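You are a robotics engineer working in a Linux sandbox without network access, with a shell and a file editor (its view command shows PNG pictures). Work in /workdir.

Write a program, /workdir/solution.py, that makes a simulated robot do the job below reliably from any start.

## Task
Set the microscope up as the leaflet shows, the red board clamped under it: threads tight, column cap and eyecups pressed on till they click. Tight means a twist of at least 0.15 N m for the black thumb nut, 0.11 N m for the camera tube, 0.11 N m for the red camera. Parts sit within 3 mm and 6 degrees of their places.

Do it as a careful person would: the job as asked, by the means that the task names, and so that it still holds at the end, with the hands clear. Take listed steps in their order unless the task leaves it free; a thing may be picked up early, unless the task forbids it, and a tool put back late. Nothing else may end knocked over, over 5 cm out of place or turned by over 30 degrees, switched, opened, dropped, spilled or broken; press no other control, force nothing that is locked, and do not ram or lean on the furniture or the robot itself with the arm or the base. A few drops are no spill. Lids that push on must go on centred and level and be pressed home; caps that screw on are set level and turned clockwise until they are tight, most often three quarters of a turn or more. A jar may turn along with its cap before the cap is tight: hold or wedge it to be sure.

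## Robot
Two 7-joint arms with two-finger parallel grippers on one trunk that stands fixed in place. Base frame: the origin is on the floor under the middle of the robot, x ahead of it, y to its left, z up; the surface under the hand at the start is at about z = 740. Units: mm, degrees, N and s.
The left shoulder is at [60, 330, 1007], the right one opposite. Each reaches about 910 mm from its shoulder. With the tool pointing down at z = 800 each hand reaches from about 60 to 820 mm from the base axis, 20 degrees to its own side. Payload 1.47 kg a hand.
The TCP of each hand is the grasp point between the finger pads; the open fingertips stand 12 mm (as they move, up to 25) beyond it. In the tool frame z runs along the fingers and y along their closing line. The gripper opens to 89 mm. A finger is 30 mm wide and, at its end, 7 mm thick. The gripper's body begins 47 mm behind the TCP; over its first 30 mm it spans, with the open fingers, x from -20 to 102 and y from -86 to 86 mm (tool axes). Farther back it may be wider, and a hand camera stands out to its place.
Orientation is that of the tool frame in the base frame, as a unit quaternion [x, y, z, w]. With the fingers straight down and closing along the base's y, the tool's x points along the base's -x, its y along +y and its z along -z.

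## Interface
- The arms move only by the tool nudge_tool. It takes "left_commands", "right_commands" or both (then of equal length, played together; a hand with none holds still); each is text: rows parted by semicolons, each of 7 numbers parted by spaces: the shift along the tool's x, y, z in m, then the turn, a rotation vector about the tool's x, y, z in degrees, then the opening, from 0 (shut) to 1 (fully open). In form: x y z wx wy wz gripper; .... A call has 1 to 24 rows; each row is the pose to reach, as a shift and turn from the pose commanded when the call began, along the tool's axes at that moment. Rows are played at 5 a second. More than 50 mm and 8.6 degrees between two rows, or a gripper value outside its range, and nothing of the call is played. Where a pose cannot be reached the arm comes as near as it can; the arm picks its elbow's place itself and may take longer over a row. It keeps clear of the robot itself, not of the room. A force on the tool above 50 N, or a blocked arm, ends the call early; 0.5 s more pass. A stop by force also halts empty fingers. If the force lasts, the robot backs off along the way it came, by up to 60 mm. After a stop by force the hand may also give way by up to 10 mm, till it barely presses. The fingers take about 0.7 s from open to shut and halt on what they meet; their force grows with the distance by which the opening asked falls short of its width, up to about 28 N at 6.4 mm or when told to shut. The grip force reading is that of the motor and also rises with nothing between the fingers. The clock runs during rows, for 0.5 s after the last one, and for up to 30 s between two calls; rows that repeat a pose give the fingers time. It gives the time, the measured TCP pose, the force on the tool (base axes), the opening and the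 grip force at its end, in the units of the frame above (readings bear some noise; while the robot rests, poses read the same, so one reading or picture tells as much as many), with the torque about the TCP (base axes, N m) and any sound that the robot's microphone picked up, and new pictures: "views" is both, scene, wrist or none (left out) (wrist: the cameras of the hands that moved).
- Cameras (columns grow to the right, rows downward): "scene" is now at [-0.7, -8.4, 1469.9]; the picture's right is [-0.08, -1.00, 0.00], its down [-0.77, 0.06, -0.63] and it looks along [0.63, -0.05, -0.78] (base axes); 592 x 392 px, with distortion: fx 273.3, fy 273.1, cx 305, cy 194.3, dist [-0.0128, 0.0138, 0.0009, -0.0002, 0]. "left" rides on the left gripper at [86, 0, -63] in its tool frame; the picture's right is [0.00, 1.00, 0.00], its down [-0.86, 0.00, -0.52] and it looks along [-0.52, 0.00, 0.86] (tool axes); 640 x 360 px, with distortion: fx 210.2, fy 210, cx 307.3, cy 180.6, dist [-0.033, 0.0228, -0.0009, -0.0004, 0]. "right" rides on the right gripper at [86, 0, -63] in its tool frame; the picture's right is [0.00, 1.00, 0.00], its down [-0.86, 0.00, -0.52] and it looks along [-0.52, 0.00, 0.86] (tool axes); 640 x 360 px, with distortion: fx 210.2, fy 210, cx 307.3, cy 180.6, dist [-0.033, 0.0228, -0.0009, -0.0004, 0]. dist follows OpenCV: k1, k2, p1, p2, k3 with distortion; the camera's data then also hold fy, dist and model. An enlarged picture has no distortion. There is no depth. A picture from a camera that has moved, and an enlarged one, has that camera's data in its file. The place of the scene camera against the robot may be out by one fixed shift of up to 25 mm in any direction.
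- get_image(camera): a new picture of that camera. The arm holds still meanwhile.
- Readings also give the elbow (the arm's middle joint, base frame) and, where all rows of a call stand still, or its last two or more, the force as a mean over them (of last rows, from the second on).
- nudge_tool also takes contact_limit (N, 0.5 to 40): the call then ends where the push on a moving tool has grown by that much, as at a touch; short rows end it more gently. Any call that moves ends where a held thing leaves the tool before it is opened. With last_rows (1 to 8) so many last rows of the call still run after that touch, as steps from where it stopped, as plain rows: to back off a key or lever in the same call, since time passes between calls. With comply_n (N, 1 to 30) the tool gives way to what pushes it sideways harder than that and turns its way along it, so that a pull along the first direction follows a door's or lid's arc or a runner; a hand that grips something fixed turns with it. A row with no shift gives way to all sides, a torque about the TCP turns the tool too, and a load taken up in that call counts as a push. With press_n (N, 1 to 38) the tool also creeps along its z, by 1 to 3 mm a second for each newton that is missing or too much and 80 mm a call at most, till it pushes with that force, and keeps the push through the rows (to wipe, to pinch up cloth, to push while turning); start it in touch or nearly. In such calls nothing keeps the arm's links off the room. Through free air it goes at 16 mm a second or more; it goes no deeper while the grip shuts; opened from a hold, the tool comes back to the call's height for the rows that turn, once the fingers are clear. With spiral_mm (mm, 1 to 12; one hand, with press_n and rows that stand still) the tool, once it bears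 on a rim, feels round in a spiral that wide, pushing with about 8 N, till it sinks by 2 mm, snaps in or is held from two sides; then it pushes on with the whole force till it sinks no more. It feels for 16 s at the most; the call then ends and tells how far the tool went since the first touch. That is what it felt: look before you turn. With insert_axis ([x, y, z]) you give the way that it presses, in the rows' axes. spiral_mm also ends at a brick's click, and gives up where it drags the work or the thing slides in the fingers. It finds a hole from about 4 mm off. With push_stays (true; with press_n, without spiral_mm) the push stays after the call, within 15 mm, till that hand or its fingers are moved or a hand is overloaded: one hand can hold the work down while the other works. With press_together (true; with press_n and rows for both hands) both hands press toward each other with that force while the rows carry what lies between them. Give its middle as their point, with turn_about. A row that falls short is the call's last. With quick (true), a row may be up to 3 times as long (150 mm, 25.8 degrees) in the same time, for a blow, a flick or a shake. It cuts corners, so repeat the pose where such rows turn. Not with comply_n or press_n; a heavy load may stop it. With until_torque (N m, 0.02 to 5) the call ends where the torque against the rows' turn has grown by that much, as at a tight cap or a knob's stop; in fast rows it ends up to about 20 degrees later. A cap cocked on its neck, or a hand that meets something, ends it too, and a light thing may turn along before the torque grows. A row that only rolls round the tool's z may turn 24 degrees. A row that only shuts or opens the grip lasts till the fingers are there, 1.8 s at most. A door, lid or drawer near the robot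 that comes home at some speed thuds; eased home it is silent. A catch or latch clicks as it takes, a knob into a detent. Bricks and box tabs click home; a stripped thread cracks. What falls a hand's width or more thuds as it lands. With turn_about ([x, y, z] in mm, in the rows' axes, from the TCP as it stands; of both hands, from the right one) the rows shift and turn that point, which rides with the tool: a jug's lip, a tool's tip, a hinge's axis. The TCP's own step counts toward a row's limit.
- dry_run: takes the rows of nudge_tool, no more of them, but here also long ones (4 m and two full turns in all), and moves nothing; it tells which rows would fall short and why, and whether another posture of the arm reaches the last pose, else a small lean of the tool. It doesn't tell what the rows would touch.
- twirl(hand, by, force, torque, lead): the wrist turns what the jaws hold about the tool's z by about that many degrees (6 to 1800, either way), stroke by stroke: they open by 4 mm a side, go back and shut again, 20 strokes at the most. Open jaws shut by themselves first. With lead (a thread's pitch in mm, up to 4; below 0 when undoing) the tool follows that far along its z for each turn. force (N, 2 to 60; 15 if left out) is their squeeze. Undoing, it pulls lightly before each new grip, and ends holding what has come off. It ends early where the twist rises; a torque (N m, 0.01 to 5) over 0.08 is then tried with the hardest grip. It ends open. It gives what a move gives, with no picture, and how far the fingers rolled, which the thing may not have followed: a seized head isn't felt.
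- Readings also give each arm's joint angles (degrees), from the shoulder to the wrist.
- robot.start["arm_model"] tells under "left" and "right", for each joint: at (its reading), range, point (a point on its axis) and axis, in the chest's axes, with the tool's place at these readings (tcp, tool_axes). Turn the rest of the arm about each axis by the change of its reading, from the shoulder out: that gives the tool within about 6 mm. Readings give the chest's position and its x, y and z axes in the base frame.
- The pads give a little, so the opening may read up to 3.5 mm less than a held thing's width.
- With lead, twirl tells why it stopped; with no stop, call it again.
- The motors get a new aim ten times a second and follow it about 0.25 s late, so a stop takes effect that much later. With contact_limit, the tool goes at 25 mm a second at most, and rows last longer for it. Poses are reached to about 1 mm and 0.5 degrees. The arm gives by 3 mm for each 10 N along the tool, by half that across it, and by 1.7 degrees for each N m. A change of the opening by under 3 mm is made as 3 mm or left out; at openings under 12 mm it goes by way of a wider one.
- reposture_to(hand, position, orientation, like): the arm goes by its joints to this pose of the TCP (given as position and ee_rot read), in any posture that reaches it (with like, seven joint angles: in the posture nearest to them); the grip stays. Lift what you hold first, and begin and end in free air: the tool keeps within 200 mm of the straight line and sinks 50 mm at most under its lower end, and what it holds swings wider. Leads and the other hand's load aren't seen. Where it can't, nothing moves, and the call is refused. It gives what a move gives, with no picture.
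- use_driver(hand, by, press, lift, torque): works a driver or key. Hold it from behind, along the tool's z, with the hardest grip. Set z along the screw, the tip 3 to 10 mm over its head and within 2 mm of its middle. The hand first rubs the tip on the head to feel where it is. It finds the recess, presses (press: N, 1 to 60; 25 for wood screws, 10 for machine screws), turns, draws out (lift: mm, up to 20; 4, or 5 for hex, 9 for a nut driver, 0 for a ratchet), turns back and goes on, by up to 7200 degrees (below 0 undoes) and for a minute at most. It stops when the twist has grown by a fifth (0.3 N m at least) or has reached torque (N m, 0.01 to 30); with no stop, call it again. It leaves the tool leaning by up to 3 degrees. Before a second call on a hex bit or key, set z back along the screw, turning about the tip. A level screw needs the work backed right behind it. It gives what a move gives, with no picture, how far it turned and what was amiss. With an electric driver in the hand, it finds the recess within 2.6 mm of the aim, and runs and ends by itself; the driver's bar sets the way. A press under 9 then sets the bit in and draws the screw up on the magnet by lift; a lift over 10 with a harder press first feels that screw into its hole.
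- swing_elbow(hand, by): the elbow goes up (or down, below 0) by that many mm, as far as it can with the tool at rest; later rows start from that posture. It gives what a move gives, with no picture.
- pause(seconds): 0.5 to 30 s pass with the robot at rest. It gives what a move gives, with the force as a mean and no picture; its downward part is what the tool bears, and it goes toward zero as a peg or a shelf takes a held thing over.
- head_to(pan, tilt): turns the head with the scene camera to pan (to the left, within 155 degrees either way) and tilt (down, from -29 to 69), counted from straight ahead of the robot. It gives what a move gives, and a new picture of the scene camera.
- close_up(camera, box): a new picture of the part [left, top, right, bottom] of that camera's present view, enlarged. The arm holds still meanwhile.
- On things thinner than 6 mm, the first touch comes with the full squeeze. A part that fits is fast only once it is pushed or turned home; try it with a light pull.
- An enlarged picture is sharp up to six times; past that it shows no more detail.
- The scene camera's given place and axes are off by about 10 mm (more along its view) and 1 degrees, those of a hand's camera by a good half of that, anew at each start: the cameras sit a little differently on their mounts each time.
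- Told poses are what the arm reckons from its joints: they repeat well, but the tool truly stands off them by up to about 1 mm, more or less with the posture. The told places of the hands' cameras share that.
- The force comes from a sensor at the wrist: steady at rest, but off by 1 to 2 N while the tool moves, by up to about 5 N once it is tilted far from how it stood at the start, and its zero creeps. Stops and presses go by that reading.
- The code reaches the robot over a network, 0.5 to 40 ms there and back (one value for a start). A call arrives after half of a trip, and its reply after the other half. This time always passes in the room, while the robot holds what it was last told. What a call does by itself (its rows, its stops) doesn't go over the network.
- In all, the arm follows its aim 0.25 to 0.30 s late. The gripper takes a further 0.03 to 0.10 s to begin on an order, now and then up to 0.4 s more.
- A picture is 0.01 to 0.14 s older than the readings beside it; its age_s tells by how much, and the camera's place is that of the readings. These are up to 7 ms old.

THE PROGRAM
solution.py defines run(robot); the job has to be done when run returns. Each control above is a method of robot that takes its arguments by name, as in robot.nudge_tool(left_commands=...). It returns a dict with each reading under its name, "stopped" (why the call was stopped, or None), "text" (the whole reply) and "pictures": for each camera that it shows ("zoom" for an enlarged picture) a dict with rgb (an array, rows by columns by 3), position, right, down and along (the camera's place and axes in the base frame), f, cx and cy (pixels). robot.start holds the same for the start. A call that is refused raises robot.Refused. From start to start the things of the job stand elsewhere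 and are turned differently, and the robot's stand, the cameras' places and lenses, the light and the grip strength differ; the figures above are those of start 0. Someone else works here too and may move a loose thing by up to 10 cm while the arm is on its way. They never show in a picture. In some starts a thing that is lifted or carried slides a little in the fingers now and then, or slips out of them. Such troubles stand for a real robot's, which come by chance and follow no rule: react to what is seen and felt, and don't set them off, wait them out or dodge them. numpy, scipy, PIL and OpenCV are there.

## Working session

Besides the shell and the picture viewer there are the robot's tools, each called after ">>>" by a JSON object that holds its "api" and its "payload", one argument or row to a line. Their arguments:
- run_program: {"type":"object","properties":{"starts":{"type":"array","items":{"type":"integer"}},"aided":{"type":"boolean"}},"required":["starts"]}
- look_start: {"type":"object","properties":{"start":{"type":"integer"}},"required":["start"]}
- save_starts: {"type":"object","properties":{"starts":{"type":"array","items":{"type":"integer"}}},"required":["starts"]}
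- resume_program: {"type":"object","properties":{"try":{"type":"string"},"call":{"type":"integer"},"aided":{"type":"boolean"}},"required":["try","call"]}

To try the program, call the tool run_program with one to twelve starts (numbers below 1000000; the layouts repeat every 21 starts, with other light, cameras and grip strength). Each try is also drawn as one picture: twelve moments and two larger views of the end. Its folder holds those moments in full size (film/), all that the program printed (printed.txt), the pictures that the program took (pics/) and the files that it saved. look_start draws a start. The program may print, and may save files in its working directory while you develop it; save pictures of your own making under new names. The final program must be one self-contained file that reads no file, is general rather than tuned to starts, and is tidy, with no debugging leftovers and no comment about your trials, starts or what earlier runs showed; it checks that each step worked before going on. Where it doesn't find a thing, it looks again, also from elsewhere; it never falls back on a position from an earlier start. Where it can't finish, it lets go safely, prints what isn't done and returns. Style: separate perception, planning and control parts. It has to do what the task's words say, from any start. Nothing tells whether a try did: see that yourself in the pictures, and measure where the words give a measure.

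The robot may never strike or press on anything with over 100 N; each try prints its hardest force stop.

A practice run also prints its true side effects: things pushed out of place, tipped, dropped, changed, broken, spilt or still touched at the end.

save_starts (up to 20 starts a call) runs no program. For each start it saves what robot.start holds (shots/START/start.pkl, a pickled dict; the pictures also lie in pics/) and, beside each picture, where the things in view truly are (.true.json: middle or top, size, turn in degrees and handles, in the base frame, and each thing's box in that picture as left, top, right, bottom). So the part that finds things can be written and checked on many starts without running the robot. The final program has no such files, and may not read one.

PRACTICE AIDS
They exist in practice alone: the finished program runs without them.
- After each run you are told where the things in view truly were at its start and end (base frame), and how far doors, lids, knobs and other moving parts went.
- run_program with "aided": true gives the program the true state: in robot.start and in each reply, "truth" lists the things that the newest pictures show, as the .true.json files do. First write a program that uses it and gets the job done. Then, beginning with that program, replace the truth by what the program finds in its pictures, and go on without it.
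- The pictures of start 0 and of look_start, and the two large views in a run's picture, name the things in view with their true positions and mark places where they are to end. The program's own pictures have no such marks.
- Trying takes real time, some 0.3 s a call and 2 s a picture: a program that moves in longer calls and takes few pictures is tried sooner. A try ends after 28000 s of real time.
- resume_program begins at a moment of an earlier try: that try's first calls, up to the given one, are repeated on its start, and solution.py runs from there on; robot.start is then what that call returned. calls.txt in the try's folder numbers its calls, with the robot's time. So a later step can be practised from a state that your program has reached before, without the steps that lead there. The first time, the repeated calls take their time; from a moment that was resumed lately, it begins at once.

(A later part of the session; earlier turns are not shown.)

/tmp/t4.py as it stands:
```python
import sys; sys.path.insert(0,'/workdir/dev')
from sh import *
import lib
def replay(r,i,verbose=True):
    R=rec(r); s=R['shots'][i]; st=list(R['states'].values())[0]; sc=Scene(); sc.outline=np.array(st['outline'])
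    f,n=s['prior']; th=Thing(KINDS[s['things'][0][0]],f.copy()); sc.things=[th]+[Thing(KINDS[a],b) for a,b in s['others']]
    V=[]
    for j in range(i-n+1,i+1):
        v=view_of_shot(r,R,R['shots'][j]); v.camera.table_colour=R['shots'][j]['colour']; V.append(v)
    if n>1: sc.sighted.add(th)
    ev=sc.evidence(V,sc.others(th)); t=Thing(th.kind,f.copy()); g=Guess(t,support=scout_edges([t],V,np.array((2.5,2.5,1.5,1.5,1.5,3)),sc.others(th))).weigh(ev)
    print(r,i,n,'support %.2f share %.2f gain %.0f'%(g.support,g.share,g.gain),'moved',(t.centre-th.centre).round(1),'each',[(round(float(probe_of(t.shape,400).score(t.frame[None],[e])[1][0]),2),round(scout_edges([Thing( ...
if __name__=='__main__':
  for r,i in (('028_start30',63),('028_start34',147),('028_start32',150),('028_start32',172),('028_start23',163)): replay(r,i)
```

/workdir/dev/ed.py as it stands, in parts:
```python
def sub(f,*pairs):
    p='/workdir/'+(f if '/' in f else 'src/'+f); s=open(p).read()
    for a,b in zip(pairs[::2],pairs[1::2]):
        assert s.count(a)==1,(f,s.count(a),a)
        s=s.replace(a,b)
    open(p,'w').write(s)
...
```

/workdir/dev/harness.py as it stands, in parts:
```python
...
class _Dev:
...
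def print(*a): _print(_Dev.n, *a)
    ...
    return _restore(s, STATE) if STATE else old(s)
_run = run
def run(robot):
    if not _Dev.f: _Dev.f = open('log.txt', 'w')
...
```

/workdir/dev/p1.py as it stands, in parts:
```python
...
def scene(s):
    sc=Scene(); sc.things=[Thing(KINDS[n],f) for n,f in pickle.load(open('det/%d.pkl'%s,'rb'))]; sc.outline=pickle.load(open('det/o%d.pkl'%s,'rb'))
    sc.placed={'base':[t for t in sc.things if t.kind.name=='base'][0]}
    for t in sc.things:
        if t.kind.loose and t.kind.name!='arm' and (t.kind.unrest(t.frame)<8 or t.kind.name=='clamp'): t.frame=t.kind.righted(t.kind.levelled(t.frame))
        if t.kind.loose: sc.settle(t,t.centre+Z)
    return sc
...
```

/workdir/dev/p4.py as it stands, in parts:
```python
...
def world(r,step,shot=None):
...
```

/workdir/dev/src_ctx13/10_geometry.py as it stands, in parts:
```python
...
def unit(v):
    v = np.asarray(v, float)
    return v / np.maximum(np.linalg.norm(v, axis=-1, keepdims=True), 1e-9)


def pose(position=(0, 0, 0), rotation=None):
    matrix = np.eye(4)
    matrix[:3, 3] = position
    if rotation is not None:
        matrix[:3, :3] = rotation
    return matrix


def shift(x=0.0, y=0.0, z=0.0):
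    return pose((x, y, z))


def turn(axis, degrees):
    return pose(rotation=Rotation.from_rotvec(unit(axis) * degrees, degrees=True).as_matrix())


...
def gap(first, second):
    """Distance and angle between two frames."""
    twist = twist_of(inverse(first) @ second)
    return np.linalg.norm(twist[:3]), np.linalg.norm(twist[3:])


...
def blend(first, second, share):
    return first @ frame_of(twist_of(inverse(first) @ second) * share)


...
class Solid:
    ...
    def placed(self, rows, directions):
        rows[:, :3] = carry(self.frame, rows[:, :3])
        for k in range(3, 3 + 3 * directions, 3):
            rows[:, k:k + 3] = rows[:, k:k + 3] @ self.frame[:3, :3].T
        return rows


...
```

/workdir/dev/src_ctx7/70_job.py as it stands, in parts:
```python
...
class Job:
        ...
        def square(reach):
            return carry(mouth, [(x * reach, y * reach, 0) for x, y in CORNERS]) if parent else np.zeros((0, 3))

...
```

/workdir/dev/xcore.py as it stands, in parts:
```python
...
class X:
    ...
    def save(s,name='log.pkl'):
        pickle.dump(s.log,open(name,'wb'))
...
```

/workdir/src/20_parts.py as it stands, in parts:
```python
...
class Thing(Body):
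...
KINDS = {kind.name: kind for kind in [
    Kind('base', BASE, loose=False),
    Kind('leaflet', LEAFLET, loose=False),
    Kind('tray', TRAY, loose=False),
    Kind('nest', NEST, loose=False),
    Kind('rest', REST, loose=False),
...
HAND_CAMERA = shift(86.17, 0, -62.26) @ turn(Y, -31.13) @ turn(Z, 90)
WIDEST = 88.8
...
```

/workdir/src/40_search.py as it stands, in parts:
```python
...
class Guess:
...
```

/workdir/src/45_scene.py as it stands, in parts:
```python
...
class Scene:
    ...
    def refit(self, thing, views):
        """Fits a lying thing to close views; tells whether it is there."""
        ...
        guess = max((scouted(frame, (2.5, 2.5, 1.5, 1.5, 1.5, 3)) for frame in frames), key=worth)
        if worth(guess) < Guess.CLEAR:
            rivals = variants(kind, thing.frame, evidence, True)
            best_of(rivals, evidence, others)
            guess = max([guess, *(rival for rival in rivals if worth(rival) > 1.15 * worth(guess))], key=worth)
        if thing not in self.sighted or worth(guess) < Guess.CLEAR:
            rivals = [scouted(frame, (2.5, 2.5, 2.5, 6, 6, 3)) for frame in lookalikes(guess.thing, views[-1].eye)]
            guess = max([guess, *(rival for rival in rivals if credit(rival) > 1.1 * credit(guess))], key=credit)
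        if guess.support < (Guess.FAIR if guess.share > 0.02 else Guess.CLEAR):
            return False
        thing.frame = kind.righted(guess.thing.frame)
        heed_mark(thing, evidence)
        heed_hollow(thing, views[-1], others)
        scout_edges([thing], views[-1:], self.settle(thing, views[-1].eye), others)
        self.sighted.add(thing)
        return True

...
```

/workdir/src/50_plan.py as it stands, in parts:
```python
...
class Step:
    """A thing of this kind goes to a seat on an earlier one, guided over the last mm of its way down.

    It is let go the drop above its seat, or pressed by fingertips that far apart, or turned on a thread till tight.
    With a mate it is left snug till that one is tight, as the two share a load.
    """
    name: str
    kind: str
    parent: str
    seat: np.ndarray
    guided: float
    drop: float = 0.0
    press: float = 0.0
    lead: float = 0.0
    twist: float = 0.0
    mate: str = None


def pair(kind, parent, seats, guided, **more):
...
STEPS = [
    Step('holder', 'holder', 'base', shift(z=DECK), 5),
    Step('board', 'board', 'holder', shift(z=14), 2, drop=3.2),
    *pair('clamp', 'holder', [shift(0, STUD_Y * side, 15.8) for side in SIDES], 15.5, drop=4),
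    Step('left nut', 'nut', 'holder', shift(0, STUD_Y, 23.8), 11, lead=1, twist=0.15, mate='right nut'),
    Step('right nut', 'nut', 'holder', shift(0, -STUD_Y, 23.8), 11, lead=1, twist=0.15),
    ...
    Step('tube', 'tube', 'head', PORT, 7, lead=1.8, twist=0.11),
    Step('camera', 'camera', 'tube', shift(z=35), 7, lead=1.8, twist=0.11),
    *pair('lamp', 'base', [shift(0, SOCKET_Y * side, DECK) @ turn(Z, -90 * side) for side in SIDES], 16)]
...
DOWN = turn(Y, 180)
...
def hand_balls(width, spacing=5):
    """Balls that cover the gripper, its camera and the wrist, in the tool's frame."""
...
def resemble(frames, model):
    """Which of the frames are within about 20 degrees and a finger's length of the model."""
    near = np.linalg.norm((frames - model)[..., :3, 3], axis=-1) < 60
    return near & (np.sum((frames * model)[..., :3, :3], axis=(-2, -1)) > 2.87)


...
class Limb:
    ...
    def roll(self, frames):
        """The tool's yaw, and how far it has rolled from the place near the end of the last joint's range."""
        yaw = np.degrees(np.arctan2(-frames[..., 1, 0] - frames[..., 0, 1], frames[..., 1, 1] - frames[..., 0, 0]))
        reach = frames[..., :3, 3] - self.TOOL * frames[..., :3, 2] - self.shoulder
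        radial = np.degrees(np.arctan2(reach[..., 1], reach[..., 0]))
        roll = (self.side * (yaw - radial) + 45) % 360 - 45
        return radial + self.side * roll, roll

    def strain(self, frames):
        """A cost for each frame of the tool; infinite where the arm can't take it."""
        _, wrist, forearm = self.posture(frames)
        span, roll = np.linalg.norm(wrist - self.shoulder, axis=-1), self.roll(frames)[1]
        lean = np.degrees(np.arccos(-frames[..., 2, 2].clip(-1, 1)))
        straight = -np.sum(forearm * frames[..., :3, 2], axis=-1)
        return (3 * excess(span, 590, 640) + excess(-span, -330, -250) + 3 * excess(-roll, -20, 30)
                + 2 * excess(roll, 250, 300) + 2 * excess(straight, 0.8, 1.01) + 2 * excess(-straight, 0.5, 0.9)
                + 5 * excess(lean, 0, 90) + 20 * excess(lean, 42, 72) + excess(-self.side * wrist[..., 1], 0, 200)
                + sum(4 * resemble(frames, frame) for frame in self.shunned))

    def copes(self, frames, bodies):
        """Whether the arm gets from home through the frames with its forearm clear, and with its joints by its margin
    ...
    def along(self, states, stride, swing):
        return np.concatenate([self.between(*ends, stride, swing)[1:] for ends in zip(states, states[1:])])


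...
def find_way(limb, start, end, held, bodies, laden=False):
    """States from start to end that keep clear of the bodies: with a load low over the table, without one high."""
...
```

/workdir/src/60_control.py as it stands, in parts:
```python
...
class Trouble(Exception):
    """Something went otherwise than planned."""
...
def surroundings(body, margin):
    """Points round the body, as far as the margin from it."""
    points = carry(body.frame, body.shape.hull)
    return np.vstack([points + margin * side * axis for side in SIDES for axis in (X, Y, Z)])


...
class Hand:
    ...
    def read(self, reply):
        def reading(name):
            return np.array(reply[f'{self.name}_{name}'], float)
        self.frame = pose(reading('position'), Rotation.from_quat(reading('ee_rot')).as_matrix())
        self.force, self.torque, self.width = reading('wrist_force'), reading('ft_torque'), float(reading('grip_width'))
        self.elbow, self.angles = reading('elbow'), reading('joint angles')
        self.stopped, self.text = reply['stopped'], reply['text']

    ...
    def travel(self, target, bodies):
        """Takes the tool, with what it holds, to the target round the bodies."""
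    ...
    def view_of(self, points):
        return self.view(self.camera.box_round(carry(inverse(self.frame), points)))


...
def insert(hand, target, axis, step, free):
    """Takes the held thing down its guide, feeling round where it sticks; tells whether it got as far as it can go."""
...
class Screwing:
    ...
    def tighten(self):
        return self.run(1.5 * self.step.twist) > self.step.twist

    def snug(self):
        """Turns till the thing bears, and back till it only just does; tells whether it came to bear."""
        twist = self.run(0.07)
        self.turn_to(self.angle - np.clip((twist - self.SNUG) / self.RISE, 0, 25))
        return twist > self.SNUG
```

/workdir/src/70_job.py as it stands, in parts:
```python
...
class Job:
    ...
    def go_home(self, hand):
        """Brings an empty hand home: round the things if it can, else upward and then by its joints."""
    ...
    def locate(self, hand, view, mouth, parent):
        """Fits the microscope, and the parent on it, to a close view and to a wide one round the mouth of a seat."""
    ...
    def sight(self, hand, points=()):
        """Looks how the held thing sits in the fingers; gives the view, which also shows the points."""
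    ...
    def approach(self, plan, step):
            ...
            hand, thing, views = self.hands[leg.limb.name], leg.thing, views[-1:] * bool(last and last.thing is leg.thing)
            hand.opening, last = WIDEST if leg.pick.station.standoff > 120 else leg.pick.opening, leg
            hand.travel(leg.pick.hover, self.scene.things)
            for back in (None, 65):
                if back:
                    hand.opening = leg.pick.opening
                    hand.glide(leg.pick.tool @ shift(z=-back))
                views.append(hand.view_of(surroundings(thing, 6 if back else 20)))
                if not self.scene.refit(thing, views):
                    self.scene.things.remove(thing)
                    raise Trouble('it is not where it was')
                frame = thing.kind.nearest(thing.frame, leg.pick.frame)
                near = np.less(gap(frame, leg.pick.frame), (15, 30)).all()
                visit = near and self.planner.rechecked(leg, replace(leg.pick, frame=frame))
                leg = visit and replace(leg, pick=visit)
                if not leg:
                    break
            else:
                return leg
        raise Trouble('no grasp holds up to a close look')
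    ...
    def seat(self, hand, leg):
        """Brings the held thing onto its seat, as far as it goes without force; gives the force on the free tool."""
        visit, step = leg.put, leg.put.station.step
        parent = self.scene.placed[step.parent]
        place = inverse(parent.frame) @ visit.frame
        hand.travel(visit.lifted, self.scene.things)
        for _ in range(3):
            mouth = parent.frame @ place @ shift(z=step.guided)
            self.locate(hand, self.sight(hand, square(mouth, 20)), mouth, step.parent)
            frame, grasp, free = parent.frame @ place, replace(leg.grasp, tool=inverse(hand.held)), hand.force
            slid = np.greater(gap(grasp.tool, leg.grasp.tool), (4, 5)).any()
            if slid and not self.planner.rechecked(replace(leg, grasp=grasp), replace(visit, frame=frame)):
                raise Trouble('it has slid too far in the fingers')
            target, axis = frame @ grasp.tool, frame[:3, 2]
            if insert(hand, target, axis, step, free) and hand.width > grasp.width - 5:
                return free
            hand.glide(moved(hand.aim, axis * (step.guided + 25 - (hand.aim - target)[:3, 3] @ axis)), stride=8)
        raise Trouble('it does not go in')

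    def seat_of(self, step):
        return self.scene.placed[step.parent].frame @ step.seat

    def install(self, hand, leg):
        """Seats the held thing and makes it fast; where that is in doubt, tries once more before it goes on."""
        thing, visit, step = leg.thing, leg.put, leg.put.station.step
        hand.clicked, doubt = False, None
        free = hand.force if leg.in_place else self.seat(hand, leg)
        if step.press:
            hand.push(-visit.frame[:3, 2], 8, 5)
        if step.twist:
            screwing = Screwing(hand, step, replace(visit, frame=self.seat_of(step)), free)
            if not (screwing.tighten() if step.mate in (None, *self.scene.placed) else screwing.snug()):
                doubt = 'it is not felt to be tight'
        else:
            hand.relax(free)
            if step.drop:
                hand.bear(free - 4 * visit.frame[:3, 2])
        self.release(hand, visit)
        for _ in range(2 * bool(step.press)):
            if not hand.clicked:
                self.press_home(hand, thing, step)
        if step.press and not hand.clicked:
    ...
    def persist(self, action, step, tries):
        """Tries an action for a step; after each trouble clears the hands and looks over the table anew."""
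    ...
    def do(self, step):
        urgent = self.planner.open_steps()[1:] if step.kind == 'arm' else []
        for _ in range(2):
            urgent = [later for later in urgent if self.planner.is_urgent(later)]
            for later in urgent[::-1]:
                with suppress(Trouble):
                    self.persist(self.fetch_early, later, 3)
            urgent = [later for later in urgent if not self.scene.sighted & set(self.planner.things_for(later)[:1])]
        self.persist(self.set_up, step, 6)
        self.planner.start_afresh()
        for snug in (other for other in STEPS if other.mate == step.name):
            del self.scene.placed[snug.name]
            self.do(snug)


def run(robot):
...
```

```bash
cd /workdir/dev; export OMP_NUM_THREADS=1; cat > /tmp/e3.py <<'E'
from ed import *
sub('45_scene.py',
'''        if guess.support < (Guess.FAIR if guess.share > 0.02 else Guess.CLEAR):
''','''        if guess.support < (Guess.FAIR if guess.share > 0.02 else Guess.SURE if thing in self.sighted else Guess.CLEAR):
''')
sub('70_job.py',
'''                if not self.scene.refit(thing, views):
                    self.scene.things.remove(thing)
                    raise Trouble('it is not where it was')
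''','''                if not self.scene.refit(thing, views) and not leg.in_place:
                    self.scene.things.remove(thing)
                    raise Trouble('it is not where it was')
''',
'''            mouth = parent.frame @ place @ shift(z=step.guided)
            self.locate(hand, self.sight(hand, square(mouth, 20)), mouth, step.parent)
''','''            known, mouth = parent.frame, parent.frame @ place @ shift(z=step.guided)
            self.locate(hand, self.sight(hand, square(mouth, 20)), mouth, step.parent)
            if step.blind and gap(known, parent.frame)[0] < 7:
                parent.frame = blend(known, parent.frame, 0.35)
''',
'self.persist(self.set_up, step, 6)','self.persist(self.set_up, step, 8)')
sub('50_plan.py',
'''    With a mate it is left snug till that one is tight, as the two share a load.
''','''    With a mate it is left snug till that one is tight, as the two share a load. In a blind step it hides its seat.
''',
'''    mate: str = None
''','''    mate: str = None
    blind: bool = False
''',
'''shift(z=35), 7, lead=1.8, twist=0.11),''','''shift(z=35), 7, lead=1.8, twist=0.11, blind=True),''',
'''sum(4 * resemble(frames, frame) for frame in self.shunned)''','''sum(7 * resemble(frames, frame) for frame in self.shunned)''')
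E
PYTHONPATH=. python3 /tmp/e3.py; python3 build.py dev; python3 /tmp/t4.py | cut -c1-60,130-; for s in 36 24 27 28; do python3 p4.py 028_start$s board | tail -2; done
```

```text
028_start30 63 2 support 0.48 share -0.10 gain -46 moved [0.True
028_start34 147 2 support 0.50 share 0.01 gain 15 moved [ 0.)] True
028_start32 150 2 support 0.49 share 0.00 gain 3 moved [-1. ] True
028_start32 172 2 support 0.49 share 0.01 gain 11 moved [-0.] True
028_start23 163 2 support 0.48 share -0.03 gain -31 moved [0] True
    ok  right w34 g0/0.0 (533,-245,753 l0 r89 o48)>(601,-39,777 l0 r117 o41) way way way 0.6s
  ->5.0 right w34 g0/0.0 (533,-245,753 l0 r89 o48)>(601,-39,777 l0 r117 o41) visits 10 left at source 344 1s
    ok  right w34 g0/0.0 (543,-279,753 l0 r96 o48)>(601,-89,776 l0 r113 o41) way way way 0.6s
  ->5.1 right w34 g0/0.0 (543,-279,753 l0 r96 o48)>(601,-89,776 l0 r113 o41) visits 11 left at source 315 1s
    ok  right w34 g0/0.0 (526,-241,753 l0 r97 o48)>(601,-40,776 l0 r117 o41) way way way 0.6s
  ->5.6 right w34 g0/0.0 (526,-241,753 l0 r97 o48)>(601,-40,776 l0 r117 o41) visits 10 left at source 353 1s
    ok  right w34 g0/0.0 (544,-256,753 l0 r98 o48)>(602,-40,777 l0 r118 o41) way way way 0.6s
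  ->5.7 right w34 g0/0.0 (544,-256,753 l0 r98 o48)>(602,-40,777 l0 r118 o41) visits 10 left at source 341 1s
```

```bash
cd /workdir/dev; cat > /tmp/e4.py <<'E'
from ed import *
sub('70_job.py',
'''gap(grasp.tool, leg.grasp.tool), (4, 5)).any()''','''gap(grasp.tool, leg.grasp.tool), (4 + grasp.grope, 5)).any()''')
E
PYTHONPATH=. python3 /tmp/e4.py; python3 build.py dev; ls ../runs/028_start38 ../runs/028_start38/film; sed -n '140,175p' harness.py | cut -c1-200
```

```text
../runs/028_start38:
calls.txt
film
film.png
log.txt
pics
printed.txt
rec.pkl
solution.py

../runs/028_start38/film:
00_0s.png
01_82s.png
02_180s.png
03_256s.png
04_387s.png
05_565s.png
06_795s.png
07_979s.png
08_1120s.png
09_1264s.png
10_1647s.png
11_1726s.png
    if STATE: start['pictures'] = {n: dict(f=210, cx=320, cy=180, position=np.zeros(3)) for n in ('left', 'right')}; rec.start = start
    try: _run(rec)
    except SystemExit: pass
    except Exception: say(_tb.format_exc()); print(_tb.format_exc()[-300:])
    finally:
        faulthandler.cancel_dump_traceback_later()
        with suppress(Exception): signal.alarm(0)
        start['pictures'] = {c: {a: b for a, b in p.items() if a != 'rgb'} for c, p in start['pictures'].items()}
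        if not _Dev.quiet: _pk.dump(dict(start=start, replies=_Dev.replies, states=_Dev.states, shots=_Dev.shots, resumed=STATE), open('rec.pkl', 'wb'))
        print('calls', _Dev.n, 'placed', len(_Dev.job.scene.placed) - 1, 'real %.0fs' % (_tm.time() - _Dev.t0))
```

View /workdir/runs/028_start38/film.png

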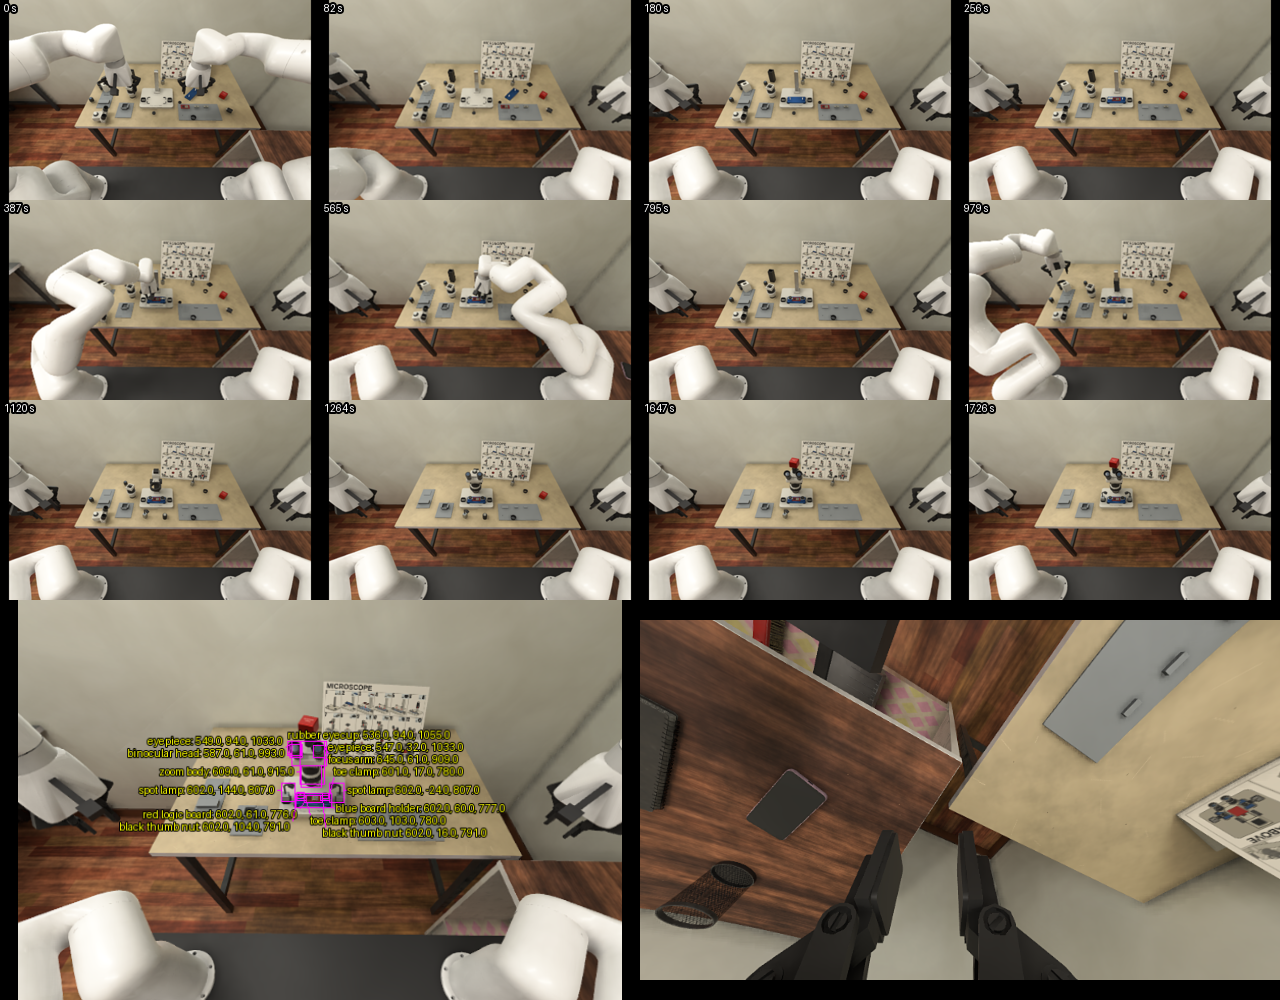

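```bash
cd /workdir/dev; cat > /tmp/e5.py <<'E'
from ed import *
sub('70_job.py',
'''            if not (screwing.tighten() if step.mate in (None, *self.scene.placed) else screwing.snug()):
                doubt = 'it is not felt to be tight'
''','''            if not (screwing.tighten() if step.mate in (None, *self.scene.placed) else screwing.snug()):
                doubt = 'it is not felt to be tight'
''')
sub('60_control.py',
'''        return self.run(1.5 * self.step.twist) > self.step.twist
''','''        twist = self.run(1.5 * self.step.twist)
        print(f'{self.step.name}: turned with {twist:.2f} N m')
        return twist > self.step.twist
''')
s=open('harness.py').read()
s=s.replace("    try: _run(rec)\n","    try: _run(rec); _final()\n")
s=s.replace("_run = run\n",'''def _final():
    from PIL import Image
    job = _Dev.job; sc = job.scene
    if 'camera' not in sc.placed: return
    t = Thing(KINDS['sleeve'], sc.placed['head'].frame @ shift(-5, 0, 25)); ims = []
    for limb in job.planner.limbs:
        with suppress(Trouble):
            h = job.hands[limb.name]; h.opening = WIDEST
            h.travel(pose(sc.placed['tube'].centre) @ shift(-55, 185 * limb.side, -25) @ turn(Z, -70 * limb.side) @ turn(Y, -42) @ DOWN, sc.things)
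            v = h.view_of(np.vstack([surroundings(sc.placed[n], 8) for n in ('camera', 'head', 'left eyecup', 'right eyecup', 'cap')])); ims.append(v.rgb)
            for n in ('tube', 'camera', 'left eyecup', 'right eyecup'):
                th = sc.placed[n]; seat = job.seat_of([x for x in STEPS if x.name == n][0])
            job.go_home(h)
    if ims: Image.fromarray(np.hstack([np.asarray(i, np.uint8) for i in ims])).save('end.png')
_run = run
''')
open('harness.py','w').write(s)
E
PYTHONPATH=. python3 /tmp/e5.py; python3 build.py dev; export OMP_NUM_THREADS=1; cat > /tmp/t5.py <<'E'
import sys; sys.path.insert(0,'/workdir/dev')
from p4 import *
for r in ('028_start38','028_start23'):
    sc,P,step=world(r,'right lamp')
    for limb in P.limbs:
        f=pose(sc.placed['tube'].centre) @ shift(-55, 185 * limb.side, -25) @ turn(Z, -70 * limb.side) @ turn(Y, -42) @ DOWN
        c=f@HAND_CAMERA; w=find_way(limb,limb.home,f,hand_balls(WIDEST,12),sc.things)
        print(limb.name,limb.strain(f[None]),limb.roll(f)[1].round(),c[:3,3].round(),c[:3,2].round(2),unit(sc.placed['tube'].centre-c[:3,3]).round(2),w is not None and limb.copes(limb.along(w,40,7),sc.things))
E
python3 /tmp/t5.py
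```

```text
left [1.85] 281.0 [523. 345. 996.] [ 0.33 -0.9  -0.29] [ 0.3  -0.95  0.12] True
right [2.89] 296.0 [ 523. -224.  996.] [ 0.33  0.9  -0.29] [0.3  0.95 0.12] True
left [2.65] 294.0 [523. 244. 995.] [ 0.33 -0.9  -0.29] [ 0.3  -0.95  0.12] True
right [1.99] 284.0 [ 523. -324.  995.] [ 0.33  0.9  -0.29] [0.3  0.95 0.12] True
```

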